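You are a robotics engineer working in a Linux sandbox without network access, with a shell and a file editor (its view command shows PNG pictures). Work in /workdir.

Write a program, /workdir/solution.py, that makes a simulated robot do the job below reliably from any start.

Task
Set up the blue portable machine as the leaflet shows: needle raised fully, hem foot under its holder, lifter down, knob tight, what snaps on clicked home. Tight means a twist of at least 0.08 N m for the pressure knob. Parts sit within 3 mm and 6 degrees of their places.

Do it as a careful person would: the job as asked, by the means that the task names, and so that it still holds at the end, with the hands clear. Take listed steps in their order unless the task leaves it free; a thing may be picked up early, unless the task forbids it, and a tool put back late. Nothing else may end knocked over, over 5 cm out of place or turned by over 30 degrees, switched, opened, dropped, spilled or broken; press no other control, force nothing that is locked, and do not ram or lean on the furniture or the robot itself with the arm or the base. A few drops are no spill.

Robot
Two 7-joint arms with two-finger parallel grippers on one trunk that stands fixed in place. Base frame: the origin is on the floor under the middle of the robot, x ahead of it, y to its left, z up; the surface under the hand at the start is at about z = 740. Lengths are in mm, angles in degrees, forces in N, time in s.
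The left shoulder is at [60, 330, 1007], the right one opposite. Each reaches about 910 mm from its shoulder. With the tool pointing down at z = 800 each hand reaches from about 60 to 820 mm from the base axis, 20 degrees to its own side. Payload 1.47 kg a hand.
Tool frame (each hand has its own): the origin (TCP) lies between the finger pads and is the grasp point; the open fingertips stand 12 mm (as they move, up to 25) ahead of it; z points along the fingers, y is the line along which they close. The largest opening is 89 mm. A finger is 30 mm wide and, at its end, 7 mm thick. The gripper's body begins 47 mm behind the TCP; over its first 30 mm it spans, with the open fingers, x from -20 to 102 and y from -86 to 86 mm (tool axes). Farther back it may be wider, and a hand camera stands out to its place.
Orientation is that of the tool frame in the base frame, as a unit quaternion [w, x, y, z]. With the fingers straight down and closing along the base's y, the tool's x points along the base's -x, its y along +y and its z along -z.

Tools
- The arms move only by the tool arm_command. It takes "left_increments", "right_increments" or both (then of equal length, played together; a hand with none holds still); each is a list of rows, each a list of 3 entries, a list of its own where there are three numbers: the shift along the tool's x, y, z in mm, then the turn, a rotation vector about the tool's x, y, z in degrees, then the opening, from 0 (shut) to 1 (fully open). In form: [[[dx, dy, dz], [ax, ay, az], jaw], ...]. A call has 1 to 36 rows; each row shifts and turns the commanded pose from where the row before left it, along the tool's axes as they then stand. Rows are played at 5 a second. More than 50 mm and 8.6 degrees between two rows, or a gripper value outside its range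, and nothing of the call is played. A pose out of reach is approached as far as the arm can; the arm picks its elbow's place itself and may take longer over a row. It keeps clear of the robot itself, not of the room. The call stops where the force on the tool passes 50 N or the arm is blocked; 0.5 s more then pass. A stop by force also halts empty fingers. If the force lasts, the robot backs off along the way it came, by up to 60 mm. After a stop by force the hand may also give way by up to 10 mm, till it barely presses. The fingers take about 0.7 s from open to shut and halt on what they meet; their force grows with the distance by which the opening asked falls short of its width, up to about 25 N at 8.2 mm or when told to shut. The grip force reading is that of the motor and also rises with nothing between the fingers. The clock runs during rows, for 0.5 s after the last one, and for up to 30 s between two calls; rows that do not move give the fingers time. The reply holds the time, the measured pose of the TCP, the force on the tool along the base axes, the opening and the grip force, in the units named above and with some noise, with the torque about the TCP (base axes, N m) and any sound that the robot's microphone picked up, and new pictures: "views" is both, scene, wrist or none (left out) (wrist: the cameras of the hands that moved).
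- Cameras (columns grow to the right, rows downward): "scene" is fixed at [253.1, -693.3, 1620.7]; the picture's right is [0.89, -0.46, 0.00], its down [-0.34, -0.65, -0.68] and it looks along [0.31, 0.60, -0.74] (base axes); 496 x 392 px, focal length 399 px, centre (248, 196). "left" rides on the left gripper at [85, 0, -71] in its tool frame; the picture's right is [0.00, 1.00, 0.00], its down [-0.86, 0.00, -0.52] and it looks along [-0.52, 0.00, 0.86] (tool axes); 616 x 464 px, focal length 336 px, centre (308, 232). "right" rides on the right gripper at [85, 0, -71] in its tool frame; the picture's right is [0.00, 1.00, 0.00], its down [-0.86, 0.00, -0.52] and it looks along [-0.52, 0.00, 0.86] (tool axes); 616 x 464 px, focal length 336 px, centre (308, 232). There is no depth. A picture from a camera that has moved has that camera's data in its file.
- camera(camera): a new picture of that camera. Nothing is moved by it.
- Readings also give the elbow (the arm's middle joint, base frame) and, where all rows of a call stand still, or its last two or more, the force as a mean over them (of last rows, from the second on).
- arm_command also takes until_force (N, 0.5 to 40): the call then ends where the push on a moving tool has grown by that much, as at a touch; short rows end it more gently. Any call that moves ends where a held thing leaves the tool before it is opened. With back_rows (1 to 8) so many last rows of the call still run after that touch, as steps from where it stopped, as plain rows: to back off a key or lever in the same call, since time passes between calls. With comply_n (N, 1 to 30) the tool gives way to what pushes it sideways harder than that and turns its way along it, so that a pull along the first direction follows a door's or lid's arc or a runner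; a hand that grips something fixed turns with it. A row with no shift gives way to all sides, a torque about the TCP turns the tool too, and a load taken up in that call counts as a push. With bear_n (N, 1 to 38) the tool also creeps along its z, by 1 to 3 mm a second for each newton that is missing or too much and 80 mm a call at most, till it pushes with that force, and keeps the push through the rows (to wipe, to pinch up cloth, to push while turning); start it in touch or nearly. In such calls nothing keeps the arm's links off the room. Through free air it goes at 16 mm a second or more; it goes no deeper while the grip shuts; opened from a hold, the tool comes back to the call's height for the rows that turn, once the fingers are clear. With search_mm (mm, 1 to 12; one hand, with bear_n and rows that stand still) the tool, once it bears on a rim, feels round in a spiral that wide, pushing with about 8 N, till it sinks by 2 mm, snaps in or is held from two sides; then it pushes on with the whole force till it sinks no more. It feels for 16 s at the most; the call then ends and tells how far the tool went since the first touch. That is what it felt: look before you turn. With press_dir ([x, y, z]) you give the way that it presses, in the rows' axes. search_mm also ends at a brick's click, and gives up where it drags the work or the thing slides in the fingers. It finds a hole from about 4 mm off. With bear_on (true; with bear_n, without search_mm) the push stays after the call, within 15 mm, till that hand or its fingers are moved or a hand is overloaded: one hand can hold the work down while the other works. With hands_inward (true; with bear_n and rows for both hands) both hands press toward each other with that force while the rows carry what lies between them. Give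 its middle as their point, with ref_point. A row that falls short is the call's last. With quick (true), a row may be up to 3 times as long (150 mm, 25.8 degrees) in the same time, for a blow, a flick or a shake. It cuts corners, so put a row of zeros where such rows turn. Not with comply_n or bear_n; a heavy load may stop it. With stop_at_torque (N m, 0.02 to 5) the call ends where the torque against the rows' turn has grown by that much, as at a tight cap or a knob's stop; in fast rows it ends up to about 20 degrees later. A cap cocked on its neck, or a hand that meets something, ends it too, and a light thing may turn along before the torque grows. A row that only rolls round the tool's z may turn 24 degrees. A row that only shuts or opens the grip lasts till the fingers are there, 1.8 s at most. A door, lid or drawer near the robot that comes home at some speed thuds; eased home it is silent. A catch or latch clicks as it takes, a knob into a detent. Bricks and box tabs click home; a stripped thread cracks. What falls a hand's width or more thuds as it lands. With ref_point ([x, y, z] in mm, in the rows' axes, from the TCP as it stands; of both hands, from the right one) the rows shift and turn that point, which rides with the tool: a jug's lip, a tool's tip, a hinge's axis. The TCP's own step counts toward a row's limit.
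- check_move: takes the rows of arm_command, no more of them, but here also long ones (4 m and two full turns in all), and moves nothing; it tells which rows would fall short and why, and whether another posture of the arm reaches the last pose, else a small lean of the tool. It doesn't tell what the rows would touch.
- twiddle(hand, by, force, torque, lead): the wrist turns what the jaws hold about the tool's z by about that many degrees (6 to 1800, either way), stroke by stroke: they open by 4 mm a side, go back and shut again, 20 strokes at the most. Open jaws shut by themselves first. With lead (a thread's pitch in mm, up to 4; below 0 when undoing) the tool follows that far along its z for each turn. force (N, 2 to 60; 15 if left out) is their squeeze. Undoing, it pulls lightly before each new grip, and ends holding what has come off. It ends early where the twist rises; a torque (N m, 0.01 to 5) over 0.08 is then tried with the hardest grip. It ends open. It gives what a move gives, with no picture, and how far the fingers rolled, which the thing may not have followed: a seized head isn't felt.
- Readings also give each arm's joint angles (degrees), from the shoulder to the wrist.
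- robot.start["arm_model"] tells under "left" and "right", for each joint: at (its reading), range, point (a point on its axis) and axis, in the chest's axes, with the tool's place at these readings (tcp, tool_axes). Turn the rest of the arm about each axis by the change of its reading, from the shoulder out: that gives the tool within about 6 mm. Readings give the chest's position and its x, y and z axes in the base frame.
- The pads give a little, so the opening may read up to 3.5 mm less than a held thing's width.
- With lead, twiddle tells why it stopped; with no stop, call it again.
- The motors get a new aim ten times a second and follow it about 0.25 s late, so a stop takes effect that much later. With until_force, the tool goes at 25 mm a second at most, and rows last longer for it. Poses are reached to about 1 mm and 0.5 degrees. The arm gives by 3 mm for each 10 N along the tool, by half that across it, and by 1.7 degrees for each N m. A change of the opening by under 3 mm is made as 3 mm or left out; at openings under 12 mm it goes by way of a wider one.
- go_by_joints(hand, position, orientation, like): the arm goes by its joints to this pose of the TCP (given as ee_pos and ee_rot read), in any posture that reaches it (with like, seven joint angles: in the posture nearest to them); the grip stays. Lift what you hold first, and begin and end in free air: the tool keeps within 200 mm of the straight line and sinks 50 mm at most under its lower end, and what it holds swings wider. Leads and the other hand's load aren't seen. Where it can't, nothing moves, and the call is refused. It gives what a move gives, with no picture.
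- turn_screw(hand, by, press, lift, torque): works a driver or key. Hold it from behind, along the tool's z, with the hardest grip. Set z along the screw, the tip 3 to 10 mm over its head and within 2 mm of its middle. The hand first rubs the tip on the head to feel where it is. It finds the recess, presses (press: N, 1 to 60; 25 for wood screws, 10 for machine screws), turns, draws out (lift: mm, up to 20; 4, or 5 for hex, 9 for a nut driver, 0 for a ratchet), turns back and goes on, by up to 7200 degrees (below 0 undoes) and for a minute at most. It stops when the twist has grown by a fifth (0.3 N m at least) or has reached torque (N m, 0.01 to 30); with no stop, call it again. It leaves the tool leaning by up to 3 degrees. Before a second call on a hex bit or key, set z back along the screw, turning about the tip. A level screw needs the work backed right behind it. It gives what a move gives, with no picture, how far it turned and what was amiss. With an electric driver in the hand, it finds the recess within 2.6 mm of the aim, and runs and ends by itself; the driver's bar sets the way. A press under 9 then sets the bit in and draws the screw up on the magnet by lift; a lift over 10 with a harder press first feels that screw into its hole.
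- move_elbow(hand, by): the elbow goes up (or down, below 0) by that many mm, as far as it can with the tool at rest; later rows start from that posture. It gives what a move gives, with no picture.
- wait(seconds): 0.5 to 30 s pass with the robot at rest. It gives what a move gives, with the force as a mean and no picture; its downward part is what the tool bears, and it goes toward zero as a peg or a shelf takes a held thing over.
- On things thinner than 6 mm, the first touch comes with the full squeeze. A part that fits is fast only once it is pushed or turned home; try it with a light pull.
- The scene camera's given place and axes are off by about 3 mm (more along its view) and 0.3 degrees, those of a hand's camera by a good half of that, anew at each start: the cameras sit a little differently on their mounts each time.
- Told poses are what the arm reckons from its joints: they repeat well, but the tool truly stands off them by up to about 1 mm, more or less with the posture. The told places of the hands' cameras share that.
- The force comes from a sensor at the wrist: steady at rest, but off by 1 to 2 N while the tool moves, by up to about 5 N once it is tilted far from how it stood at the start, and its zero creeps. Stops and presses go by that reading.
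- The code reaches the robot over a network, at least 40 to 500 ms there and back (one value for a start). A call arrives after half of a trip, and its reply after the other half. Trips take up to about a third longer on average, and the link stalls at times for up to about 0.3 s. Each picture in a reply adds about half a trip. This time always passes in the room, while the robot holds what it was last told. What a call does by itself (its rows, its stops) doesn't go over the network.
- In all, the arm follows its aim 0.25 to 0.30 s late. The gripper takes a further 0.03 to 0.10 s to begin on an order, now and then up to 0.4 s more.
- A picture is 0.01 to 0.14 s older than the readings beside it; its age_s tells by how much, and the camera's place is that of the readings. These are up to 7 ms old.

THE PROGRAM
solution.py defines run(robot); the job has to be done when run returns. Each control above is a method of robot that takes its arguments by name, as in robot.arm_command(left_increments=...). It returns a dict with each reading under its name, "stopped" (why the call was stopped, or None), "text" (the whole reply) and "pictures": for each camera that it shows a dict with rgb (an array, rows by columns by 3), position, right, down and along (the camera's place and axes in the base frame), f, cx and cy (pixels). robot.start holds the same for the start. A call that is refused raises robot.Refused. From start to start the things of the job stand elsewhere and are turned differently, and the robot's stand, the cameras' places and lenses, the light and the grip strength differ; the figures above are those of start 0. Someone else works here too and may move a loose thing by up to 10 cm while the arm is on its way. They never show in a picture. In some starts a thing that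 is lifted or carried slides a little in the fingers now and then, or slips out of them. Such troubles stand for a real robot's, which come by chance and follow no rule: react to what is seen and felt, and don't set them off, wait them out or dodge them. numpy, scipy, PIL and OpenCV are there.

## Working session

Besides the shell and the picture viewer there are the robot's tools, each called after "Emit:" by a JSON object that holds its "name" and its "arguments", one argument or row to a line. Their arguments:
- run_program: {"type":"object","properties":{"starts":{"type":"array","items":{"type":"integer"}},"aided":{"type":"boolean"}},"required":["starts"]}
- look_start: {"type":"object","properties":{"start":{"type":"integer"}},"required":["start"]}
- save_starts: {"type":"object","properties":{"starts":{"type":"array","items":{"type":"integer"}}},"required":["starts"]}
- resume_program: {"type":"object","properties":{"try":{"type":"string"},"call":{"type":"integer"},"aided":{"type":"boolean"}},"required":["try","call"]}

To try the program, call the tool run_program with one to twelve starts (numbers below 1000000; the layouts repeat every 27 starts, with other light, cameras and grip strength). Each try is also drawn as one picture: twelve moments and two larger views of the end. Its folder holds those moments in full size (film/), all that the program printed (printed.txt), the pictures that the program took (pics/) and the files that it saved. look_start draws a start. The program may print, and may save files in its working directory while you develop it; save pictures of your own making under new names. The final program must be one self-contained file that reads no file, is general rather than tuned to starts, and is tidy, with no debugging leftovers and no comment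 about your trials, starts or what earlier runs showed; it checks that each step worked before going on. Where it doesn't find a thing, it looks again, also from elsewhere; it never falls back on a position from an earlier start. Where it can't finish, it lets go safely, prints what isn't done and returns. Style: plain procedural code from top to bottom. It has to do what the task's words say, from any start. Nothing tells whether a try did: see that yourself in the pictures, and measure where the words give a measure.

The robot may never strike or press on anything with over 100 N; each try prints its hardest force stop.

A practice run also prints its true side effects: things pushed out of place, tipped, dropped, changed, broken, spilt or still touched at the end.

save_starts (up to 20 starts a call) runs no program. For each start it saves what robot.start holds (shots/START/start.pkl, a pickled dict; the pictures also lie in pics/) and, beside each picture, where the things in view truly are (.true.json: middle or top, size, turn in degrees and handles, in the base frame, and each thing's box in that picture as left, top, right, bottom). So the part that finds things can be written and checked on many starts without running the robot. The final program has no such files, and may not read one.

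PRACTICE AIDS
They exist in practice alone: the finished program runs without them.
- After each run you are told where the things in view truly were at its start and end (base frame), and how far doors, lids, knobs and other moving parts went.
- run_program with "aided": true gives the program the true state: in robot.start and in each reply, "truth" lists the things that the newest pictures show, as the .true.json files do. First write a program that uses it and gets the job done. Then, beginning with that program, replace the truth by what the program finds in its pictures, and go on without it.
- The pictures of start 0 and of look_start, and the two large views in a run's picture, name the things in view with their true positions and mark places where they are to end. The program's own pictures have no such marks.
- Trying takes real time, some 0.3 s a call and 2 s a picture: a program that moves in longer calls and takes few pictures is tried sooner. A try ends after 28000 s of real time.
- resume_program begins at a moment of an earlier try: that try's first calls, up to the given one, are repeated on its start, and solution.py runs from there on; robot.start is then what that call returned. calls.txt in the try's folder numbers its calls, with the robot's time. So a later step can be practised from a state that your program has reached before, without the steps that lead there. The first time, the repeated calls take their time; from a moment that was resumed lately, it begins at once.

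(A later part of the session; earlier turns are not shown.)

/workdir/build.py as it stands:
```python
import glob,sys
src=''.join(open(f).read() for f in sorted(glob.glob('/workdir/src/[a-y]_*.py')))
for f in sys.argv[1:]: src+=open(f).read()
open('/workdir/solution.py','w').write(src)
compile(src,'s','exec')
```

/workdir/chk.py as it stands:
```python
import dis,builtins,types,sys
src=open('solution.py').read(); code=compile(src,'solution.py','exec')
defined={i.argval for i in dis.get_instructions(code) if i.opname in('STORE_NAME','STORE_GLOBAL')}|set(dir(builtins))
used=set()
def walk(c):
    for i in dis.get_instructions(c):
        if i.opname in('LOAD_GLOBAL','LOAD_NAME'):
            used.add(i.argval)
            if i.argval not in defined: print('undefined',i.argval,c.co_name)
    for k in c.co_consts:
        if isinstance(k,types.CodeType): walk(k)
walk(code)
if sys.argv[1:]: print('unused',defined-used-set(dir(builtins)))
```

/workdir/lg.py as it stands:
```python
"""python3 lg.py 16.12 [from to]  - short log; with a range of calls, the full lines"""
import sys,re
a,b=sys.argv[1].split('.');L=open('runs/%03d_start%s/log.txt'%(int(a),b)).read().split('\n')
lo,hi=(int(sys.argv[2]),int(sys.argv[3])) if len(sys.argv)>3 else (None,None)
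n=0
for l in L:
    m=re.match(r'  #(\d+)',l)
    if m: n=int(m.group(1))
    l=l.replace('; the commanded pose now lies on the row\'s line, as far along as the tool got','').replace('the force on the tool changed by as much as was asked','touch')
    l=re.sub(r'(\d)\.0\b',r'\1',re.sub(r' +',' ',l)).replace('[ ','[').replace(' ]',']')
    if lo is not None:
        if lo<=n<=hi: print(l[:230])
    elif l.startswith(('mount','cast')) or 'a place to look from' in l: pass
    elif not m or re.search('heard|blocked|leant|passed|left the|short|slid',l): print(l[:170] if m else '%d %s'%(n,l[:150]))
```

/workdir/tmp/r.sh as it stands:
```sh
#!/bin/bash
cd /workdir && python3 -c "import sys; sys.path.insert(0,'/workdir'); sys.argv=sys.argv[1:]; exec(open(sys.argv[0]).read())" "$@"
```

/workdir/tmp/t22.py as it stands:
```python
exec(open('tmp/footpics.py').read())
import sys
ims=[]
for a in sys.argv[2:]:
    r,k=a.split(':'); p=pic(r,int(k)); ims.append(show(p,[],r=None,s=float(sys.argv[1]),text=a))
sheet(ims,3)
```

```bash
cd /workdir && python3 build.py dev.py x18.py && python3 chk.py 1 | tail -5
```

```text
unused {'resume', 'only', 'start_id'}
```

Emit:
{"name": "run_program", "arguments": {
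  "starts": [1,2,4,7,11,13,16,18,19,21]
}}

```text
start 1: the program ran to its end; ended at 383 s after 229 calls; force stops 0; side effects: none; picture: runs/056_start1/film.png
truly, at the start (base frame, mm): bobbin case middle [570.0, 382.0, 750.0], turned -111.0 degrees; wound bobbin middle [535.0, 320.0, 750.0], turned -111.0 degrees; bed extension middle [405.0, 31.0, 765.0], turned -92.0 degrees; rolled hem foot middle [500.0, 410.0, 758.0], turned -111.0 degrees; spool felt middle [578.0, -271.0, 754.0], turned -107.0 degrees; cotton reel middle [698.0, -307.0, 765.0], turned -107.0 degrees; spool felt middle [559.0, -333.0, 754.0], turned -107.0 degrees; cotton reel middle [679.0, -369.0, 765.0], turned -107.0 degrees; hook cover middle [623.0, 440.0, 753.0], turned -96.0 degrees; unwound bobbin middle [479.0, 342.0, 750.0], turned -111.0 degrees; pressure knob middle [577.0, 285.0, 752.0], turned -111.0 degrees; spool post middle [755.0, -324.0, 784.0], turned -107.0 degrees; spool cap middle [637.0, -289.0, 751.0], turned -107.0 degrees; spool post middle [741.0, -372.0, 784.0], turned -107.0 degrees; spool cap middle [619.0, -351.0, 751.0], turned -107.0 degrees; foot lifter middle [611.0, 23.0, 890.0], turned to 0.1 degrees (shut 0.0, open 50.0)
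truly, at the end (base frame, mm): bobbin case middle [570.0, 381.0, 750.0], turned -111.0 degrees; wound bobbin middle [535.0, 320.0, 750.0], turned -111.0 degrees; bed extension middle [626.0, 156.0, 777.0], turned -90.0 degrees; rolled hem foot middle [498.0, 412.0, 758.0], turned -114.0 degrees; spool felt middle [578.0, -271.0, 754.0], turned -107.0 degrees; cotton reel middle [698.0, -307.0, 765.0], turned -107.0 degrees; spool felt middle [559.0, -333.0, 754.0], turned -107.0 degrees; cotton reel middle [679.0, -369.0, 765.0], turned -107.0 degrees; hook cover middle [592.0, 85.0, 804.0], turned -90.0 degrees; unwound bobbin middle [479.0, 341.0, 750.0], turned -111.0 degrees; pressure knob middle [578.0, 285.0, 752.0], turned -111.0 degrees; spool post middle [755.0, -324.0, 784.0], turned -107.0 degrees; spool cap middle [637.0, -289.0, 751.0], turned -107.0 degrees; spool post middle [741.0, -372.0, 784.0], turned -107.0 degrees; spool cap middle [619.0, -351.0, 751.0], turned -107.0 degrees; balance wheel middle [648.0, -189.0, 926.0], turned to -0.0 degrees (shut 0.0, open 200.0)
truly, parts that move: foot lifter turns from 0 (shut) to 50 (open) degrees: 0.1 at the start, 0.1 to 0.3 on the way, 0.3 at the end; balance wheel turns from 0 (shut) to 200 (open) degrees: -0 at the start, -0 to -0 on the way, -0 at the end; needle rod slides from -1 (shut) to 21 (open) mm: -0 at the start, -0 to -0 on the way, -0 at the end; foot holder slides from 0 (shut) to 9 (open) mm: 0.1 at the start, 0.1 to 0.1 on the way, 0.1 at the end
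Trying again: the held thing left the tool
Trying again: the held thing left the tool
Trying again: the held thing left the tool

start 2: the program ran to its end; ended at 457 s after 264 calls; force stops 0; side effects: none; picture: runs/056_start2/film.png
truly, at the start (base frame, mm): bobbin case middle [539.0, 267.0, 750.0], turned -56.0 degrees; wound bobbin middle [569.0, 203.0, 750.0], turned -56.0 degrees; bed extension middle [396.0, -153.0, 765.0], turned 109.0 degrees; rolled hem foot middle [475.0, 225.0, 758.0], turned -56.0 degrees; spool felt middle [529.0, -337.0, 754.0], turned -94.0 degrees; cotton reel middle [654.0, -346.0, 765.0], turned -94.0 degrees; spool felt middle [525.0, -402.0, 754.0], turned -94.0 degrees; cotton reel middle [649.0, -411.0, 765.0], turned -94.0 degrees; hook cover middle [421.0, 286.0, 752.0], turned 68.0 degrees; unwound bobbin middle [520.0, 169.0, 750.0], turned -56.0 degrees; pressure knob middle [622.0, 218.0, 752.0], turned -56.0 degrees; spool post middle [714.0, -350.0, 784.0], turned -94.0 degrees; spool cap middle [591.0, -341.0, 751.0], turned -94.0 degrees; spool post middle [710.0, -400.0, 784.0], turned -94.0 degrees; spool cap middle [587.0, -406.0, 751.0], turned -94.0 degrees; foot lifter middle [611.0, -77.0, 890.0], turned to 0.1 degrees (shut 0.0, open 50.0)
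truly, at the end (base frame, mm): bobbin case middle [539.0, 267.0, 750.0], turned -56.0 degrees; wound bobbin middle [569.0, 203.0, 750.0], turned -56.0 degrees; bed extension middle [627.0, 56.0, 777.0], turned -90.0 degrees; rolled hem foot middle [475.0, 225.0, 758.0], turned -56.0 degrees; spool felt middle [529.0, -337.0, 754.0], turned -94.0 degrees; cotton reel middle [654.0, -346.0, 765.0], turned -94.0 degrees; spool felt middle [525.0, -402.0, 754.0], turned -94.0 degrees; cotton reel middle [649.0, -411.0, 765.0], turned -94.0 degrees; hook cover middle [593.0, -15.0, 804.0], turned -90.0 degrees; unwound bobbin middle [520.0, 169.0, 750.0], turned -56.0 degrees; pressure knob middle [622.0, 218.0, 752.0], turned -56.0 degrees; spool post middle [714.0, -350.0, 784.0], turned -94.0 degrees; spool cap middle [591.0, -341.0, 751.0], turned -94.0 degrees; spool post middle [710.0, -400.0, 784.0], turned -94.0 degrees; spool cap middle [587.0, -406.0, 751.0], turned -94.0 degrees; balance wheel middle [648.0, -290.0, 926.0], turned to -0.0 degrees (shut 0.0, open 200.0)
truly, parts that move: foot lifter turns from 0 (shut) to 50 (open) degrees: 0.1 at the start, 0.1 to 0.3 on the way, 0.3 at the end; balance wheel turns from 0 (shut) to 200 (open) degrees: -0 at the start, -0 to -0 on the way, -0 at the end; needle rod slides from -1 (shut) to 21 (open) mm: -0 at the start, -0 to -0 on the way, -0 at the end; foot holder slides from 0 (shut) to 9 (open) mm: 0 at the start, 0 to 0 on the way, 0 at the end
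Trying again: the held thing left the tool
Trying again: the held thing left the tool
Trying again: the held thing left the tool
Trying again: the held thing left the tool
Trying again: the jaws did not shut on the bed extension
Trying again: the jaws did not shut on the bed extension
Trying again: the jaws did not shut on the bed extension

start 4: the program ran to its end; ended at 599 s after 347 calls; force stops 0; side effects: none; picture: runs/056_start4/film.png
truly, at the start (base frame, mm): bobbin case middle [595.0, 290.0, 750.0], turned -90.0 degrees; wound bobbin middle [585.0, 220.0, 750.0], turned -90.0 degrees; bed extension middle [432.0, 64.0, 765.0], turned 171.0 degrees; rolled hem foot middle [519.0, 291.0, 758.0], turned -90.0 degrees; spool felt middle [510.0, -363.0, 754.0], turned -99.0 degrees; cotton reel middle [634.0, -383.0, 765.0], turned -99.0 degrees; spool felt middle [500.0, -427.0, 754.0], turned -99.0 degrees; cotton reel middle [624.0, -447.0, 765.0], turned -99.0 degrees; hook cover middle [317.0, 171.0, 746.0], turned 162.0 degrees; unwound bobbin middle [525.0, 220.0, 750.0], turned -90.0 degrees; pressure knob middle [637.0, 203.0, 752.0], turned -90.0 degrees; spool post middle [693.0, -392.0, 784.0], turned -99.0 degrees; spool cap middle [572.0, -373.0, 751.0], turned -99.0 degrees; spool post middle [685.0, -442.0, 784.0], turned -99.0 degrees; spool cap middle [561.0, -437.0, 751.0], turned -99.0 degrees; foot lifter middle [611.0, -27.0, 890.0], turned to 0.1 degrees (shut 0.0, open 50.0)
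truly, at the end (base frame, mm): bobbin case middle [595.0, 290.0, 750.0], turned -90.0 degrees; wound bobbin middle [585.0, 220.0, 750.0], turned -90.0 degrees; bed extension middle [625.0, 86.0, 777.0], turned -89.0 degrees; rolled hem foot middle [519.0, 291.0, 758.0], turned -90.0 degrees; spool felt middle [510.0, -363.0, 754.0], turned -99.0 degrees; cotton reel middle [634.0, -383.0, 765.0], turned -99.0 degrees; spool felt middle [500.0, -427.0, 754.0], turned -99.0 degrees; cotton reel middle [624.0, -447.0, 765.0], turned -99.0 degrees; hook cover middle [535.0, 51.0, 747.0], turned -92.0 degrees; unwound bobbin middle [525.0, 220.0, 750.0], turned -90.0 degrees; pressure knob middle [637.0, 203.0, 752.0], turned -90.0 degrees; spool post middle [693.0, -392.0, 784.0], turned -99.0 degrees; spool cap middle [572.0, -373.0, 751.0], turned -99.0 degrees; spool post middle [685.0, -442.0, 784.0], turned -99.0 degrees; spool cap middle [561.0, -437.0, 751.0], turned -99.0 degrees; balance wheel middle [656.0, -259.0, 926.0], turned to -0.0 degrees (shut 0.0, open 200.0)
truly, parts that move: foot lifter turns from 0 (shut) to 50 (open) degrees: 0.1 at the start, 0.1 to 0.5 on the way, 0.4 at the end; balance wheel turns from 0 (shut) to 200 (open) degrees: -0 at the start, -0 to -0 on the way, -0 at the end; needle rod slides from -1 (shut) to 21 (open) mm: -0 at the start, -0 to -0 on the way, -0 at the end; foot holder slides from 0 (shut) to 9 (open) mm: 0 at the start, 0 to 0.1 on the way, 0.1 at the end
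not shut on the hook cover
Trying again: the hook cover is not where it was seen
Trying again: the hook cover is not where it was seen
Trying again: the hook cover is not where it was seen
Trying again: the jaws did not shut on the hook cover
Trying again: the jaws did not shut on the hook cover
Not done: hook cover the hook cover is not where it was seen
Trying again: the held thing left the tool
Trying again: the held thing left the tool
Trying again: the machine does not show where it stood

start 7: the program ran to its end; ended at 306 s after 177 calls; force stops 0; side effects: none; picture: runs/056_start7/film.png
truly, at the start (base frame, mm): bobbin case middle [533.0, 311.0, 750.0], turned -109.0 degrees; wound bobbin middle [501.0, 248.0, 750.0], turned -109.0 degrees; bed extension middle [390.0, -143.0, 765.0], turned -151.0 degrees; rolled hem foot middle [462.0, 336.0, 758.0], turned -109.0 degrees; spool felt middle [555.0, -400.0, 754.0], turned -70.0 degrees; cotton reel middle [673.0, -358.0, 765.0], turned -70.0 degrees; spool felt middle [577.0, -462.0, 754.0], turned -70.0 degrees; cotton reel middle [694.0, -419.0, 765.0], turned -70.0 degrees; hook cover middle [437.0, 117.0, 746.0], turned -99.0 degrees; unwound bobbin middle [444.0, 267.0, 750.0], turned -109.0 degrees; pressure knob middle [545.0, 215.0, 752.0], turned -109.0 degrees; spool post middle [729.0, -338.0, 784.0], turned -70.0 degrees; spool cap middle [613.0, -379.0, 751.0], turned -70.0 degrees; spool post middle [746.0, -385.0, 784.0], turned -70.0 degrees; spool cap middle [635.0, -441.0, 751.0], turned -70.0 degrees; foot lifter middle [611.0, -27.0, 890.0], turned to 0.1 degrees (shut 0.0, open 50.0)
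truly, at the end (base frame, mm): bobbin case middle [533.0, 311.0, 750.0], turned -109.0 degrees; wound bobbin middle [501.0, 248.0, 750.0], turned -109.0 degrees; bed extension middle [627.0, 106.0, 777.0], turned -90.0 degrees; rolled hem foot middle [462.0, 336.0, 758.0], turned -109.0 degrees; spool felt middle [555.0, -400.0, 754.0], turned -70.0 degrees; cotton reel middle [673.0, -358.0, 765.0], turned -70.0 degrees; spool felt middle [577.0, -462.0, 754.0], turned -70.0 degrees; cotton reel middle [694.0, -419.0, 765.0], turned -70.0 degrees; hook cover middle [593.0, 35.0, 804.0], turned -90.0 degrees; unwound bobbin middle [444.0, 267.0, 750.0], turned -109.0 degrees; pressure knob middle [545.0, 215.0, 752.0], turned -109.0 degrees; spool post middle [729.0, -338.0, 784.0], turned -70.0 degrees; spool cap middle [613.0, -379.0, 751.0], turned -70.0 degrees; spool post middle [746.0, -385.0, 784.0], turned -70.0 degrees; spool cap middle [635.0, -441.0, 751.0], turned -70.0 degrees; balance wheel middle [648.0, -239.0, 926.0], turned to -0.0 degrees (shut 0.0, open 200.0)
truly, parts that move: foot lifter turns from 0 (shut) to 50 (open) degrees: 0.1 at the start, 0.1 to 0.3 on the way, 0.3 at the end; balance wheel turns from 0 (shut) to 200 (open) degrees: -0 at the start, -0 to -0 on the way, -0 at the end; needle rod slides from -1 (shut) to 21 (open) mm: -0 at the start, -0 to -0 on the way, -0 at the end; foot holder slides from 0 (shut) to 9 (open) mm: 0 at the start, 0 to 0 on the way, 0 at the end
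Trying again: the hook cover does not stay where it was seen
Trying again: the hook cover is not where it was seen
Trying again: the held thing left the tool
Trying again: the held thing left the tool
Trying again: the held thing left the tool

start 11: the program ran to its end; ended at 933 s after 429 calls; force stops 0; side effects: portable table is still touched; picture: runs/056_start11/film.png
truly, at the start (base frame, mm): bobbin case middle [573.0, 311.0, 750.0], turned -78.0 degrees; wound bobbin middle [578.0, 240.0, 750.0], turned -78.0 degrees; bed extension middle [443.0, -145.0, 765.0], turned -17.0 degrees; rolled hem foot middle [499.0, 296.0, 758.0], turned -78.0 degrees; spool felt middle [538.0, -335.0, 754.0], turned -119.0 degrees; cotton reel middle [647.0, -395.0, 765.0], turned -119.0 degrees; spool felt middle [506.0, -392.0, 754.0], turned -119.0 degrees; cotton reel middle [616.0, -452.0, 765.0], turned -119.0 degrees; hook cover middle [411.0, 365.0, 746.0], turned -83.0 degrees; unwound bobbin middle [519.0, 228.0, 750.0], turned -78.0 degrees; pressure knob middle [632.0, 235.0, 752.0], turned -78.0 degrees; spool post middle [700.0, -424.0, 784.0], turned -119.0 degrees; spool cap middle [592.0, -365.0, 751.0], turned -119.0 degrees; spool post middle [676.0, -467.0, 784.0], turned -119.0 degrees; spool cap middle [561.0, -422.0, 751.0], turned -119.0 degrees; balance wheel middle [648.0, -239.0, 926.0], turned to -0.0 degrees (shut 0.0, open 200.0)
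truly, at the end (base frame, mm): bobbin case middle [573.0, 311.0, 750.0], turned -78.0 degrees; wound bobbin middle [578.0, 240.0, 750.0], turned -78.0 degrees; bed extension middle [458.0, -313.0, 1099.0], turned -89.0 degrees; rolled hem foot middle [499.0, 296.0, 758.0], turned -78.0 degrees; spool felt middle [538.0, -335.0, 754.0], turned -119.0 degrees; cotton reel middle [647.0, -395.0, 765.0], turned -119.0 degrees; spool felt middle [506.0, -392.0, 754.0], turned -119.0 degrees; cotton reel middle [616.0, -452.0, 765.0], turned -119.0 degrees; hook cover middle [435.0, 211.0, 746.0], turned 10.0 degrees; unwound bobbin middle [510.0, 248.0, 750.0], turned -107.0 degrees; pressure knob middle [632.0, 235.0, 752.0], turned -78.0 degrees; spool post middle [700.0, -424.0, 784.0], turned -119.0 degrees; spool cap middle [592.0, -365.0, 751.0], turned -119.0 degrees; spool post middle [676.0, -467.0, 784.0], turned -119.0 degrees; spool cap middle [561.0, -422.0, 751.0], turned -119.0 degrees; balance wheel middle [648.0, -240.0, 926.0], turned to -0.0 degrees (shut 0.0, open 200.0)
truly, parts that move: balance wheel turns from 0 (shut) to 200 (open) degrees: -0 at the start, -0 to -0 on the way, -0 at the end; foot lifter turns from 0 (shut) to 50 (open) degrees: 0.1 at the start, 0.1 to 0.3 on the way, 0.3 at the end; needle rod slides from -1 (shut) to 21 (open) mm: -0 at the start, -0 to -0 on the way, -0 at the end; foot holder slides from 0 (shut) to 9 (open) mm: 0 at the start, 0 to 0.1 on the way, 0.1 at the end
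done: hook cover the hook cover is not where it was seen
Trying again: the held thing left the tool
Trying again: the bed extension does not go in
Trying again: the held thing left the tool
Trying again: the bed extension does not stay where it was seen
Trying again: the bed extension does not go in
Trying again: the bed extension does not go in
Trying again: the bed extension does not go in
Trying again: the bed extension does not go in
Not done: bed extension the bed extension does not go in

start 13: the program ran to its end; ended at 530 s after 246 calls; force stops 0; side effects: none; picture: runs/056_start13/film.png
truly, at the start (base frame, mm): bobbin case middle [666.0, 360.0, 750.0], turned -93.0 degrees; wound bobbin middle [653.0, 290.0, 750.0], turned -93.0 degrees; bed extension middle [472.0, 3.0, 765.0], turned -73.0 degrees; rolled hem foot middle [591.0, 365.0, 758.0], turned -93.0 degrees; spool felt middle [542.0, -288.0, 754.0], turned -77.0 degrees; cotton reel middle [664.0, -260.0, 765.0], turned -77.0 degrees; spool felt middle [557.0, -352.0, 754.0], turned -77.0 degrees; cotton reel middle [678.0, -323.0, 765.0], turned -77.0 degrees; hook cover middle [544.0, 273.0, 756.0], turned 84.0 degrees; unwound bobbin middle [593.0, 294.0, 750.0], turned -93.0 degrees; pressure knob middle [704.0, 271.0, 752.0], turned -93.0 degrees; spool post middle [722.0, -246.0, 784.0], turned -77.0 degrees; spool cap middle [602.0, -274.0, 751.0], turned -77.0 degrees; spool post middle [733.0, -295.0, 784.0], turned -77.0 degrees; spool cap middle [617.0, -338.0, 751.0], turned -77.0 degrees; balance wheel middle [698.0, -190.0, 926.0], turned to -0.0 degrees (shut 0.0, open 200.0)
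truly, at the end (base frame, mm): bobbin case middle [666.0, 360.0, 750.0], turned -93.0 degrees; wound bobbin middle [653.0, 290.0, 750.0], turned -93.0 degrees; bed extension middle [461.0, -81.0, 769.0], turned 34.0 degrees; rolled hem foot middle [591.0, 365.0, 758.0], turned -93.0 degrees; spool felt middle [542.0, -288.0, 754.0], turned -77.0 degrees; cotton reel middle [664.0, -260.0, 765.0], turned -77.0 degrees; spool felt middle [557.0, -352.0, 754.0], turned -77.0 degrees; cotton reel middle [678.0, -323.0, 765.0], turned -77.0 degrees; hook cover middle [643.0, 85.0, 804.0], turned -90.0 degrees; unwound bobbin middle [593.0, 294.0, 750.0], turned -93.0 degrees; pressure knob middle [704.0, 271.0, 752.0], turned -93.0 degrees; spool post middle [722.0, -246.0, 784.0], turned -77.0 degrees; spool cap middle [602.0, -274.0, 751.0], turned -77.0 degrees; spool post middle [733.0, -295.0, 784.0], turned -77.0 degrees; spool cap middle [617.0, -338.0, 751.0], turned -77.0 degrees; balance wheel middle [698.0, -190.0, 926.0], turned to -0.0 degrees (shut 0.0, open 200.0)
truly, parts that move: balance wheel turns from 0 (shut) to 200 (open) degrees: -0 at the start, -0 to -0 on the way, -0 at the end; foot lifter turns from 0 (shut) to 50 (open) degrees: 0.1 at the start, 0.1 to 0.2 on the way, 0.2 at the end; needle rod slides from -1 (shut) to 21 (open) mm: -0 at the start, -0 to -0 on the way, -0 at the end; foot holder slides from 0 (shut) to 9 (open) mm: 0 at the start, 0 to 0 on the way, 0 at the end
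 again: the held thing left the tool
Trying again: the held thing left the tool
Trying again: the jaws did not shut on the bed extension
Trying again: the bed extension lies otherwise than it seemed
Trying again: the bed extension lies otherwise than it seemed
Trying again: the jaws did not shut on the bed extension
Trying again: the bed extension is not where it was seen
Trying again: the jaws did not shut on the bed extension
Not done: bed extension the jaws did not shut on the bed extension

start 16: the program ran to its end; ended at 422 s after 232 calls; force stops 0; side effects: none; picture: runs/056_start16/film.png
truly, at the start (base frame, mm): bobbin case middle [608.0, 327.0, 750.0], turned -74.0 degrees; wound bobbin middle [618.0, 257.0, 750.0], turned -74.0 degrees; bed extension middle [502.0, -144.0, 765.0], turned 127.0 degrees; rolled hem foot middle [535.0, 307.0, 758.0], turned -74.0 degrees; spool felt middle [496.0, -294.0, 754.0], turned -103.0 degrees; cotton reel middle [618.0, -323.0, 765.0], turned -103.0 degrees; spool felt middle [481.0, -357.0, 754.0], turned -103.0 degrees; cotton reel middle [603.0, -386.0, 765.0], turned -103.0 degrees; hook cover middle [490.0, 33.0, 746.0], turned 96.0 degrees; unwound bobbin middle [560.0, 240.0, 750.0], turned -74.0 degrees; pressure knob middle [672.0, 254.0, 752.0], turned -74.0 degrees; spool post middle [676.0, -336.0, 784.0], turned -103.0 degrees; spool cap middle [557.0, -308.0, 751.0], turned -103.0 degrees; spool post middle [665.0, -385.0, 784.0], turned -103.0 degrees; spool cap middle [542.0, -372.0, 751.0], turned -103.0 degrees; balance wheel middle [698.0, -239.0, 926.0], turned to -0.0 degrees (shut 0.0, open 200.0)
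truly, at the end (base frame, mm): bobbin case middle [608.0, 327.0, 750.0], turned -74.0 degrees; wound bobbin middle [618.0, 257.0, 750.0], turned -74.0 degrees; bed extension middle [675.0, 106.0, 777.0], turned -90.0 degrees; spool felt middle [496.0, -294.0, 754.0], turned -103.0 degrees; cotton reel middle [618.0, -323.0, 765.0], turned -103.0 degrees; spool felt middle [481.0, -357.0, 754.0], turned -103.0 degrees; cotton reel middle [603.0, -386.0, 765.0], turned -103.0 degrees; hook cover middle [641.0, 35.0, 804.0], turned -90.0 degrees; unwound bobbin middle [560.0, 240.0, 750.0], turned -74.0 degrees; spool post middle [676.0, -336.0, 784.0], turned -103.0 degrees; spool cap middle [557.0, -308.0, 751.0], turned -103.0 degrees; spool post middle [665.0, -385.0, 784.0], turned -103.0 degrees; spool cap middle [542.0, -372.0, 751.0], turned -103.0 degrees; balance wheel middle [698.0, -239.0, 926.0], turned to -0.0 degrees (shut 0.0, open 200.0); spool parts tray middle [574.0, -359.0, 748.0], turned -103.0 degrees; hook parts tray middle [627.0, 296.0, 748.0], turned -74.0 degrees
truly, parts that move: balance wheel turns from 0 (shut) to 200 (open) degrees: -0 at the start, -0 to -0 on the way, -0 at the end; foot lifter turns from 0 (shut) to 50 (open) degrees: 0.1 at the start, 0.1 to 0.3 on the way, 0.3 at the end; foot holder slides from 0 (shut) to 9 (open) mm: 0 at the start, 0 to 0.1 on the way, 0.1 at the end; needle rod slides from -1 (shut) to 21 (open) mm: -0 at the start, -0 to -0 on the way, -0 at the end
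Trying again: the held thing left the tool
Trying again: the held thing left the tool
Trying again: the held thing left the tool

start 18: the program ran to its end; ended at 389 s after 204 calls; force stops 0; side effects: none; picture: runs/056_start18/film.png
truly, at the start (base frame, mm): bobbin case middle [661.0, 230.0, 750.0], turned -89.0 degrees; wound bobbin middle [652.0, 160.0, 750.0], turned -89.0 degrees; bed extension middle [508.0, -218.0, 765.0], turned -119.0 degrees; rolled hem foot middle [585.0, 231.0, 758.0], turned -89.0 degrees; spool felt middle [626.0, -394.0, 754.0], turned -75.0 degrees; cotton reel middle [746.0, -362.0, 765.0], turned -75.0 degrees; spool felt middle [642.0, -457.0, 754.0], turned -75.0 degrees; cotton reel middle [763.0, -425.0, 765.0], turned -75.0 degrees; hook cover middle [595.0, 351.0, 746.0], turned -165.0 degrees; unwound bobbin middle [592.0, 160.0, 750.0], turned -89.0 degrees; pressure knob middle [704.0, 144.0, 752.0], turned -89.0 degrees; spool post middle [805.0, -347.0, 784.0], turned -75.0 degrees; spool cap middle [686.0, -378.0, 751.0], turned -75.0 degrees; spool post middle [817.0, -396.0, 784.0], turned -75.0 degrees; spool cap middle [702.0, -441.0, 751.0], turned -75.0 degrees; foot lifter middle [661.0, -76.0, 890.0], turned to 0.1 degrees (shut 0.0, open 50.0)
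truly, at the end (base frame, mm): bobbin case middle [661.0, 230.0, 750.0], turned -89.0 degrees; wound bobbin middle [652.0, 160.0, 750.0], turned -89.0 degrees; bed extension middle [578.0, 47.0, 777.0], turned 0.0 degrees; rolled hem foot middle [581.0, 233.0, 758.0], turned -99.0 degrees; spool felt middle [626.0, -394.0, 754.0], turned -75.0 degrees; cotton reel middle [746.0, -362.0, 765.0], turned -75.0 degrees; spool felt middle [642.0, -457.0, 754.0], turned -75.0 degrees; cotton reel middle [763.0, -425.0, 765.0], turned -75.0 degrees; hook cover middle [643.0, -15.0, 804.0], turned -90.0 degrees; unwound bobbin middle [592.0, 160.0, 750.0], turned -89.0 degrees; pressure knob middle [704.0, 144.0, 752.0], turned -89.0 degrees; spool post middle [805.0, -347.0, 784.0], turned -75.0 degrees; spool cap middle [686.0, -378.0, 751.0], turned -75.0 degrees; spool post middle [817.0, -396.0, 784.0], turned -75.0 degrees; spool cap middle [702.0, -441.0, 751.0], turned -75.0 degrees; balance wheel middle [698.0, -289.0, 926.0], turned to -0.0 degrees (shut 0.0, open 200.0)
truly, parts that move: foot lifter turns from 0 (shut) to 50 (open) degrees: 0.1 at the start, 0.1 to 0.2 on the way, 0.2 at the end; balance wheel turns from 0 (shut) to 200 (open) degrees: -0 at the start, -0 to -0 on the way, -0 at the end; needle rod slides from -1 (shut) to 21 (open) mm: -0 at the start, -0 to -0 on the way, -0 at the end; foot holder slides from 0 (shut) to 9 (open) mm: 0 at the start, 0 to 0 on the way, 0 at the end
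 left the tool
Trying again: the held thing left the tool
Trying again: the bed extension lies otherwise than it seemed
Trying again: the bed extension lies otherwise than it seemed
Trying again: the bed extension does not stay where it was seen
Trying again: the bed extension lies otherwise than it seemed
Trying again: the bed extension lies otherwise than it seemed
Trying again: the jaws did not shut on the bed extension
Not done: bed extension the bed extension lies otherwise than it seemed

start 19: the program ran to its end; ended at 280 s after 174 calls; force stops 0; side effects: none; picture: runs/056_start19/film.png
truly, at the start (base frame, mm): bobbin case middle [499.0, 366.0, 750.0], turned -108.0 degrees; wound bobbin middle [469.0, 302.0, 750.0], turned -108.0 degrees; bed extension middle [458.0, -63.0, 765.0], turned -80.0 degrees; rolled hem foot middle [428.0, 390.0, 758.0], turned -108.0 degrees; spool felt middle [561.0, -351.0, 754.0], turned -69.0 degrees; cotton reel middle [678.0, -307.0, 765.0], turned -69.0 degrees; spool felt middle [584.0, -412.0, 754.0], turned -69.0 degrees; cotton reel middle [701.0, -368.0, 765.0], turned -69.0 degrees; hook cover middle [611.0, 308.0, 757.0], turned 150.0 degrees; unwound bobbin middle [412.0, 321.0, 750.0], turned -108.0 degrees; pressure knob middle [513.0, 270.0, 752.0], turned -108.0 degrees; spool post middle [734.0, -286.0, 784.0], turned -69.0 degrees; spool cap middle [619.0, -330.0, 751.0], turned -69.0 degrees; spool post middle [751.0, -333.0, 784.0], turned -69.0 degrees; spool cap middle [642.0, -390.0, 751.0], turned -69.0 degrees; balance wheel middle [648.0, -190.0, 926.0], turned to -0.0 degrees (shut 0.0, open 200.0)
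truly, at the end (base frame, mm): bobbin case middle [499.0, 366.0, 750.0], turned -108.0 degrees; wound bobbin middle [469.0, 302.0, 750.0], turned -108.0 degrees; bed extension middle [627.0, 156.0, 777.0], turned -90.0 degrees; spool felt middle [561.0, -351.0, 754.0], turned -69.0 degrees; cotton reel middle [678.0, -307.0, 765.0], turned -69.0 degrees; spool felt middle [584.0, -412.0, 754.0], turned -69.0 degrees; cotton reel middle [701.0, -368.0, 765.0], turned -69.0 degrees; hook cover middle [593.0, 85.0, 804.0], turned -90.0 degrees; unwound bobbin middle [411.0, 320.0, 750.0], turned -108.0 degrees; pressure knob middle [513.0, 270.0, 752.0], turned -108.0 degrees; spool post middle [734.0, -286.0, 784.0], turned -69.0 degrees; spool cap middle [619.0, -330.0, 751.0], turned -69.0 degrees; spool post middle [751.0, -333.0, 784.0], turned -69.0 degrees; spool cap middle [642.0, -390.0, 751.0], turned -69.0 degrees; balance wheel middle [648.0, -190.0, 926.0], turned to -0.0 degrees (shut 0.0, open 200.0); hook parts tray middle [498.0, 329.0, 748.0], turned -108.0 degrees
truly, parts that move: balance wheel turns from 0 (shut) to 200 (open) degrees: -0 at the start, -0 to -0 on the way, -0 at the end; foot lifter turns from 0 (shut) to 50 (open) degrees: 0.1 at the start, 0.1 to 0.3 on the way, 0.3 at the end; needle rod slides from -1 (shut) to 21 (open) mm: -0 at the start, -0 to -0 on the way, -0 at the end; foot holder slides from 0 (shut) to 9 (open) mm: 0 at the start, 0 to 0 on the way, 0 at the end
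Trying again: the held thing left the tool
Trying again: the held thing left the tool

start 21: the program ran to its end; ended at 386 s after 226 calls; force stops 0; side effects: none; picture: runs/056_start21/film.png
truly, at the start (base frame, mm): bobbin case middle [549.0, 283.0, 750.0], turned -88.0 degrees; wound bobbin middle [541.0, 213.0, 750.0], turned -88.0 degrees; bed extension middle [468.0, -54.0, 765.0], turned 156.0 degrees; rolled hem foot middle [474.0, 282.0, 758.0], turned -88.0 degrees; spool felt middle [523.0, -367.0, 754.0], turned -107.0 degrees; cotton reel middle [643.0, -404.0, 765.0], turned -107.0 degrees; spool felt middle [505.0, -430.0, 754.0], turned -107.0 degrees; cotton reel middle [624.0, -466.0, 765.0], turned -107.0 degrees; hook cover middle [666.0, 339.0, 757.0], turned -32.0 degrees; unwound bobbin middle [481.0, 211.0, 750.0], turned -88.0 degrees; pressure knob middle [594.0, 197.0, 752.0], turned -88.0 degrees; spool post middle [700.0, -421.0, 784.0], turned -107.0 degrees; spool cap middle [583.0, -385.0, 751.0], turned -107.0 degrees; spool post middle [686.0, -469.0, 784.0], turned -107.0 degrees; spool cap middle [564.0, -448.0, 751.0], turned -107.0 degrees; balance wheel middle [648.0, -289.0, 926.0], turned to -0.0 degrees (shut 0.0, open 200.0)
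truly, at the end (base frame, mm): bobbin case middle [549.0, 283.0, 750.0], turned -88.0 degrees; wound bobbin middle [546.0, 182.0, 750.0], turned -133.0 degrees; bed extension middle [627.0, 56.0, 777.0], turned -90.0 degrees; rolled hem foot middle [473.0, 282.0, 758.0], turned -88.0 degrees; spool felt middle [523.0, -367.0, 754.0], turned -107.0 degrees; cotton reel middle [643.0, -404.0, 765.0], turned -107.0 degrees; spool felt middle [505.0, -430.0, 754.0], turned -107.0 degrees; cotton reel middle [624.0, -466.0, 765.0], turned -107.0 degrees; hook cover middle [593.0, -15.0, 804.0], turned -90.0 degrees; unwound bobbin middle [481.0, 211.0, 750.0], turned -88.0 degrees; pressure knob middle [593.0, 196.0, 752.0], turned -89.0 degrees; spool post middle [700.0, -421.0, 784.0], turned -107.0 degrees; spool cap middle [583.0, -385.0, 751.0], turned -107.0 degrees; spool post middle [686.0, -469.0, 784.0], turned -107.0 degrees; spool cap middle [564.0, -448.0, 751.0], turned -107.0 degrees; balance wheel middle [648.0, -289.0, 926.0], turned to -0.0 degrees (shut 0.0, open 200.0)
truly, parts that move: balance wheel turns from 0 (shut) to 200 (open) degrees: -0 at the start, -0 to -0 on the way, -0 at the end; foot lifter turns from 0 (shut) to 50 (open) degrees: 0.1 at the start, 0.1 to 0.3 on the way, 0.3 at the end; needle rod slides from -1 (shut) to 21 (open) mm: -0 at the start, -0 to -0 on the way, -0 at the end; foot holder slides from 0 (shut) to 9 (open) mm: 0 at the start, 0 to 0.1 on the way, 0.1 at the end
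Trying again: the held thing left the tool
Trying again: the held thing left the tool
Trying again: the held thing left the tool
Trying again: the held thing left the tool
```

```bash
cd /workdir && for s in 56.4 56.11; do echo "--- $s"; python3 lg.py $s | grep -E "DROP|notice|locate|!!|begin_at the|=====|height" | sed -E 's/(bobbin|knob|case|felt|reel|cap|post|foot)\([^)]*\) ?//g; s/\[[-0-9, ]+\]\)//' | grep -vE "notice [0-9.]+s *$" | cut -c1-120 | sed -n '1,/fit bed ext/p' | tail -38; done
```

```text
--- 56.4
54 locate cover [388.7 216.7 740. -0. -0. -92.9] 1.00 
57 locate cover [388.7 216.7 740. 0. -0. -92.8] 0.84 
68 DROP cover at [449.7 65. 892.7] lean 52
70 begin_at the place of the hook cover 0.7s the held thing left the tool
70 !! Trying again: the held thing left the tool
75 notice 10.0s extension(433,64,739|-98 0.98) case(596,289,744|0 0.
78 notice 2.6s lid(536,52,749|-2 0.45)
83 notice 2.6s lid(536,52,749|-2 0.45)
88 notice 9.0s extension(431,64,740|-98 0.98) lid(534,52,745|-2 0.45)
94 notice 4.5s lid(594,39,802|0 0.72)
98 begin_at the hook cover 0.4s ('right', 'cost 216', 'head 0 lean 62', 
100 notice 1.1s lid(592,35,801|0 0.72) lid(571,88,801|90 0.44)
100 locate lid [592.8 35.3 802. 0. 0. 0.2] 0.84 
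103 locate lid [587.7 37.4 809.2 -0.5 4.7 -0.1] 0.79 
111 !! Trying again: the jaws did not shut on the hook cover
113 begin_at the hook cover 0.2s ('right', 'cost 217', 'head 2 lean 65', 
115 notice 1.3s lid(591,36,801|0 0.72) lid(561,102,803|90 0.42)
115 !! Trying again: the hook cover is not where it was seen
118 begin_at the hook cover 0.2s ('left', 'cost 233', 'head -89 lean 66', 
120 notice 1.3s lid(595,35,800|0 0.72)
120 !! Trying again: the hook cover is not where it was seen
122 begin_at the hook cover 0.7s ('right', 'cost 536', 'head -2 lean 32', 
124 notice 2.0s lid(535,52,748|-1 0.46)
124 !! Trying again: the hook cover is not where it was seen
128 begin_at the hook cover 0.5s ('left', 'cost 544', 'head -1 lean 66', 
130 notice 0.9s lid(593,35,801|0 0.72)
130 locate lid [593.8 35.9 802. -0. 0. 0.] 0.97 
133 locate lid [593.5 35.9 802. 0. 0. 0.4] 0.63 
140 !! Trying again: the jaws did not shut on the hook cover
147 begin_at the hook cover 0.5s ('right', 'cost 563', 'head 0 lean 66', 
149 notice 1.1s lid(592,38,802|0 0.72)
149 locate lid [594. 38.9 802. 0. 0. 0.1] 0.95 
152 locate lid [594.2 39.3 802. 0. -0. 0.2] 0.71 
165 !! Trying again: the jaws did not shut on the hook cover
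172 begin_at the hook cover 0.7s ('left', 'cost 625', 'head 0 lean 66', 
174 notice 1.3s cover(594,15,801|1 0.69)
174 !! Not done: hook cover the hook cover is not where it was seen
174 ===== fit bed extension call 174 t 328 cpu 92
--- 56.11
15 notice 5.7s extension(442,-144,740|72 0.96)
19 notice 5.6s reel(616,
23 notice 5.7s cover(411,365,738|7 0.76) kn
23 ===== fit hook cover call 23 t 50 cpu 26
27 begin_at the hook cover 0.6s ('right', 'cost 240', 'head 7 lean 53', 
29 notice 2.1s cover(411,365,739|7 0.86)
29 locate cover [411.8 365.1 740. 0. 0. 7.1] 0.99 
32 locate cover [411.8 365. 740. 0. -0. 7.2] 0.91 
38 DROP cover at [512.5 171.1 858.3] lean 56
40 begin_at the place of the hook cover 0.2s the held thing left the tool
40 !! Trying again: the held thing left the tool
45 notice 9.7s cover(482,159,747|30 0.78) k
46 begin_at the hook cover 0.2s ('left', 'cost 117', 'head 30 lean 70', 
48 notice 2.8s lid(485,162,746|31 0.50) 
48 !! Trying again: the hook cover is not where it was seen
51 notice 3.0s cover(483,160,747|31 0.83) 
55 begin_at the hook cover 0.4s ('right', 'cost 176', 'head 31 lean 68', 
57 !! Trying again: the hook cover is not where it was seen
62 notice 10.0s cover(483,159,746|30 0.85) 
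65 begin_at the hook cover 0.3s ('right', 'cost 153', 'head 30 lean 70', 
67 !! Trying again: the hook cover is not where it was seen
72 notice 10.4s cover(483,159,746|31 0.88) 
73 begin_at the hook cover 0.2s ('left', 'cost 179', 'head 30 lean 70', 
75 notice 2.6s lid(484,161,747|31 0.67) 
75 !! Trying again: the hook cover is not where it was seen
77 begin_at the hook cover 0.2s ('left', 'cost 236', 'head -147 lean 50', 
79 notice 2.7s cover(483,158,747|31 0.85)
79 !! Trying again: the hook cover is not where it was seen
82 begin_at the hook cover 0.3s ('right', 'cost 183', 'head 31 lean 71', 
84 !! Trying again: the hook cover is not where it was seen
89 notice 9.7s cover(482,159,746|30 0.76) k
90 begin_at the hook cover 0.3s ('left', 'cost 156', 'head 30 lean 69', 
92 notice 2.4s lid(484,162,746|32 0.53) 
92 !! Trying again: the hook cover is not where it was seen
96 notice 2.3s cover(483,159,747|31 0.86) 
98 begin_at the hook cover 0.3s ('right', 'cost 167', 'head 31 lean 68', 
100 !! Not done: hook cover the hook cover is not where it was seen
100 ===== fit bed extension call 100 t 251 cpu 104
```

```bash
cd /workdir && python3 lg.py 56.11 44 58 | grep -E "picture|notice" | cut -c1-200; python3 lg.py 56.4 74 100 | grep -E "picture" | cut -c1-100;  for s in 56.18 56.13 56.11 56.2; do echo "--- $s"; python3 lg.py $s | sed -n '/fit bed ext/,$p' | grep -E "DROP|locate|!!|picture" | cut -c1-100 | tail -22; done
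```

```text
 #45 P8 picture left w 88.7
notice 9.7s bobbin(577,240,744|0 1.00 red) case(573,312,740|0 0.87) bobbin(510,247,745|0 0.95 ) foot(498,293,758|11 0.73) cover(482,159,747|30 0.78) knob(631,234,744|0 0.69)
 #48 P9 picture left w 88.7
notice 2.8s bobbin(508,248,744|0 1.00 ) bobbin(575,240,744|0 1.00 red) case(566,307,744|0 0.87) lid(485,162,746|31 0.50) knob(620,230,745|0 0.69)
 #51 P10 picture left w 88.7
notice 3.0s bobbin(577,240,744|0 1.00 red) bobbin(510,248,743|0 1.00 ) cover(483,160,747|31 0.83) case(572,311,742|0 0.87)
 #57 P11 picture right w 88.7
notice 2.9s bobbin(510,248,743|0 1.00 ) bobbin(577,240,743|0 1.00 red) case(571,309,744|0 0.87) knob(622,229,746|0 0.69)
 #75 P11 picture left w 89
 #78 P12 picture left w 89
 #83 P13 picture left w 89
 #88 P14 picture right w 89
 #94 P15 picture left w 89
 #100 P16 picture right w 89
--- 56.18
126 DROP extension at [458.6 -189.8 834.7] lean 36
128 !! Trying again: the held thing left the tool
136 locate extension [462.5 -183.8 740. 0. 0. -11.] 0.95 
139 locate extension [462.6 -183.8 740. 0. -0. -11.1] 0.88 
149 DROP extension at [577.7 77. 862.7] lean 39
151 !! Trying again: the held thing left the tool
161 locate extension [576.1 42.4 740. -0. 0. -160.9] 0.60 
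161 !! Trying again: the bed extension lies otherwise than it seemed
164 locate extension [577.7 46.6 740. 0. 0. 16.9] 0.50 
164 !! Trying again: the bed extension lies otherwise than it seemed
168 locate extension [575.3 45.5 740. 0. -0. 15.7] 0.53 
171 locate extension [577.9 45.8 740. 0. -0. 15.9] 0.32 
173 !! Trying again: the bed extension does not stay where it was seen
176 locate extension [575.1 43.5 740. -0. 0. -160.7] 0.60 
176 !! Trying again: the bed extension lies otherwise than it seemed
180 locate extension [577.8 46.7 740. 0. 0. 16.7] 0.54 
180 !! Trying again: the bed extension lies otherwise than it seemed
184 locate extension [575.5 45.1 740. 0. -0. 15.8] 0.50 
187 locate extension [577. 45.6 735.6 0. 0. 17.3] 0.49 
199 !! Trying again: the jaws did not shut on the bed extension
203 locate extension [574.7 44.2 740. -0. 0. -162.1] 0.55 
203 !! Not done: bed extension the bed extension lies otherwise than it seemed
--- 56.13
137 !! Trying again: the held thing left the tool
146 locate extension [490.5 -156.5 740. 0. -0. -131.] 0.55 
149 locate extension [490.6 -156.6 740. -0. -0. -130.9] 0.51 
158 DROP extension at [445.9 -152.4 893.1] lean 31
160 !! Trying again: the held thing left the tool
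170 locate extension [460. -90. 740. -0. 0. 146.3] 0.20 
173 locate extension [461.6 -92.1 727.8 -0. -0. 149.] 0.47 
181 !! Trying again: the jaws did not shut on the bed extension
184 locate extension [464. -89.4 740. 0. 0. -39.9] 0.20 
186 !! Trying again: the bed extension lies otherwise than it seemed
191 locate extension [464.1 -90.6 740. -0. 0. 139.6] 0.17 
191 !! Trying again: the bed extension lies otherwise than it seemed
196 locate extension [468.3 -92.5 740. -0. 0. 140.4] 0.12 
199 locate extension [467.6 -94.1 727.5 -0. -0. 142.4] 0.43 
207 !! Trying again: the jaws did not shut on the bed extension
211 !! Trying again: the bed extension is not where it was seen
213 locate extension [449.3 -78.9 740. -0. 0. 139.3] 0.21 
216 locate extension [448. -79.2 727.8 -0. -0. 142.4] 0.51 
228 !! Trying again: the jaws did not shut on the bed extension
232 locate extension [483.8 -111.1 740. -0. -0. 138.2] 0.14 
235 locate extension [480.8 -108.4 727.6 -0. 0. 135.8] 0.26 
245 !! Not done: bed extension the jaws did not shut on the bed extension
--- 56.11
128 locate extension [449. 74.4 740. -0. -0. -75.7] 0.47 
158 !! Trying again: the bed extension does not go in
159 DROP extension at [534.1 123.8 867.3] lean 40
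161 !! Trying again: the held thing left the tool
169 locate extension [530.6 144.9 740. -0. -0. 28.8] 0.45 
172 locate extension [530.6 144.9 740. -0. -0. 29.4] 0.30 
174 !! Trying again: the bed extension does not stay where it was seen
179 locate extension [539.1 148.1 740. -0. 0. 28.7] 0.40 
182 locate extension [538.9 148.2 740. 0. -0. 29.1] 0.40 
214 !! Trying again: the bed extension does not go in
232 locate extension [343.2 -127.5 740. -0. -0. -60.5] 0.38 
235 locate extension [343.7 -128. 740. -0. -0. -60.2] 0.48 
266 !! Trying again: the bed extension does not go in
283 locate extension [401.6 -165.5 740. -0. -0. -59.5] 0.58 
286 locate extension [401.9 -167. 740. -0. -0. -59.5] 0.52 
315 !! Trying again: the bed extension does not go in
331 locate extension [341.4 -164.9 740. -0. -0. -59.8] 0.56 
334 locate extension [342.3 -166.2 740. -0. -0. -59.8] 0.62 
367 !! Trying again: the bed extension does not go in
387 locate extension [372.5 -125. 740. -0. -0. -59.6] 0.41 
390 locate extension [372.8 -126.4 740. -0. -0. -59.6] 0.50 
423 !! Not done: bed extension the bed extension does not go in
--- 56.2
111 locate extension [396.3 -153.4 740. -0. -0. -161.4] 0.95 
114 locate extension [396.4 -153.2 740. -0. -0. -161.4] 0.88 
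127 DROP extension at [425.9 -31.5 840.4] lean 7
129 !! Trying again: the held thing left the tool
137 locate extension [393.3 -15.7 740. -0. 0. 119.] 0.95 
140 locate extension [393.4 -15.6 740. 0. 0. 119.1] 0.82 
155 DROP extension at [477.7 91.2 866.9] lean 34
157 !! Trying again: the held thing left the tool
166 locate extension [493.4 71.3 740. 0. 0. -2.7] 0.90 
169 locate extension [493.4 71.6 740. 0. -0. -2.5] 0.74 
179 !! Trying again: the jaws did not shut on the bed extension
183 locate extension [493.7 68.8 740. 0. 0. -2.1] 0.91 
186 locate extension [493.6 69.6 740. 0. -0. -1.1] 0.44 
198 !! Trying again: the jaws did not shut on the bed extension
202 locate extension [492.2 66.3 740. 0. -0. 3.] 0.93 
205 locate extension [492.2 66.5 740. 0. -0. 3.2] 0.67 
217 !! Trying again: the jaws did not shut on the bed extension
221 locate extension [491.3 69.8 740. 0. -0. 4.3] 0.94 
224 locate extension [492.2 69.9 740. 0. -0. 4.2] 0.79 
```

```bash
cd /workdir && for s in 56.18:161 56.13:170 56.11:128 56.2:169; do r=${s%:*}; c=${s#*:}; python3 lg.py $r $((c-8)) $c | grep -E "picture" | tail -2 | tr '\n' ' '; echo; done; python3 lg.py 56.2 169 180 | cut -c1-150; tmp/r.sh tmp/t22.py 0.8 56.11:8 56.11:9 56.11:11 56.4:11 56.4:12 56.4:14
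```

```text
 #156 P25 picture left w 88.7  #161 P26 picture right w 88.7 
 #165 P24 picture left w 88.8  #170 P25 picture right w 88.8 
 #125 P25 picture left w 88.7  #128 P26 picture left w 68.8 
 #166 P25 picture left w 88.8  #169 P26 picture left w 68.8 
 #169 P26 picture left w 68.8
locate extension [493.4 71.6 740. 0. -0. -2.5] 0.74 
 #170 t316 l [469.9 72.3 828.] F [1.4 0. 0.3] tz -0.01 w 68.8 
 #171 t319 l [471.1 72.5 792.5] F [1.2 0. 0.2] tz -0.02 w 68.8 until_force=6 
 #172 t320 l [471. 72.4 792.6] F [1.4 0.1 0.1] tz -0.02 w 68.8 
 #173 t321 l [471.1 72.4 791.2] F [1.3 0.3 -0.1] tz -0.02 w 68.8 
 #174 t322 l [470.9 72.3 792.3] F [0.8 0.7 0.3] tz -0.01 w 68.8 
 #175 t323 l [470.7 72.3 792.4] F [0.9 0.6 0.5] tz -0.03 w 62.8 
 #176 t325 l [470.7 72.3 792.4] F [0.8 0.5 0.1] tz -0.01 w 68.8 
 #177 t326 l [470.9 72.6 828.1] F [1.3 0.6 -0.1] tz -0.02 w 68.8 
 #178 t327 l [469. 71.9 822.6] F [1. 0.4 -0.2] tz -0.01 w 68.8 until_force=10 
 #179 t332 l [417.3 75.3 898.3] F [1.3 0.9 -0.1] tz -0.02 w 68.8 until_force=10 
!! Trying again: the jaws did not shut on the bed extension
 #180 t333 l [419.5 64.7 902.9] F [1.2 -0.3 -0.4] tz -0.01 w 68.8 travel 
```

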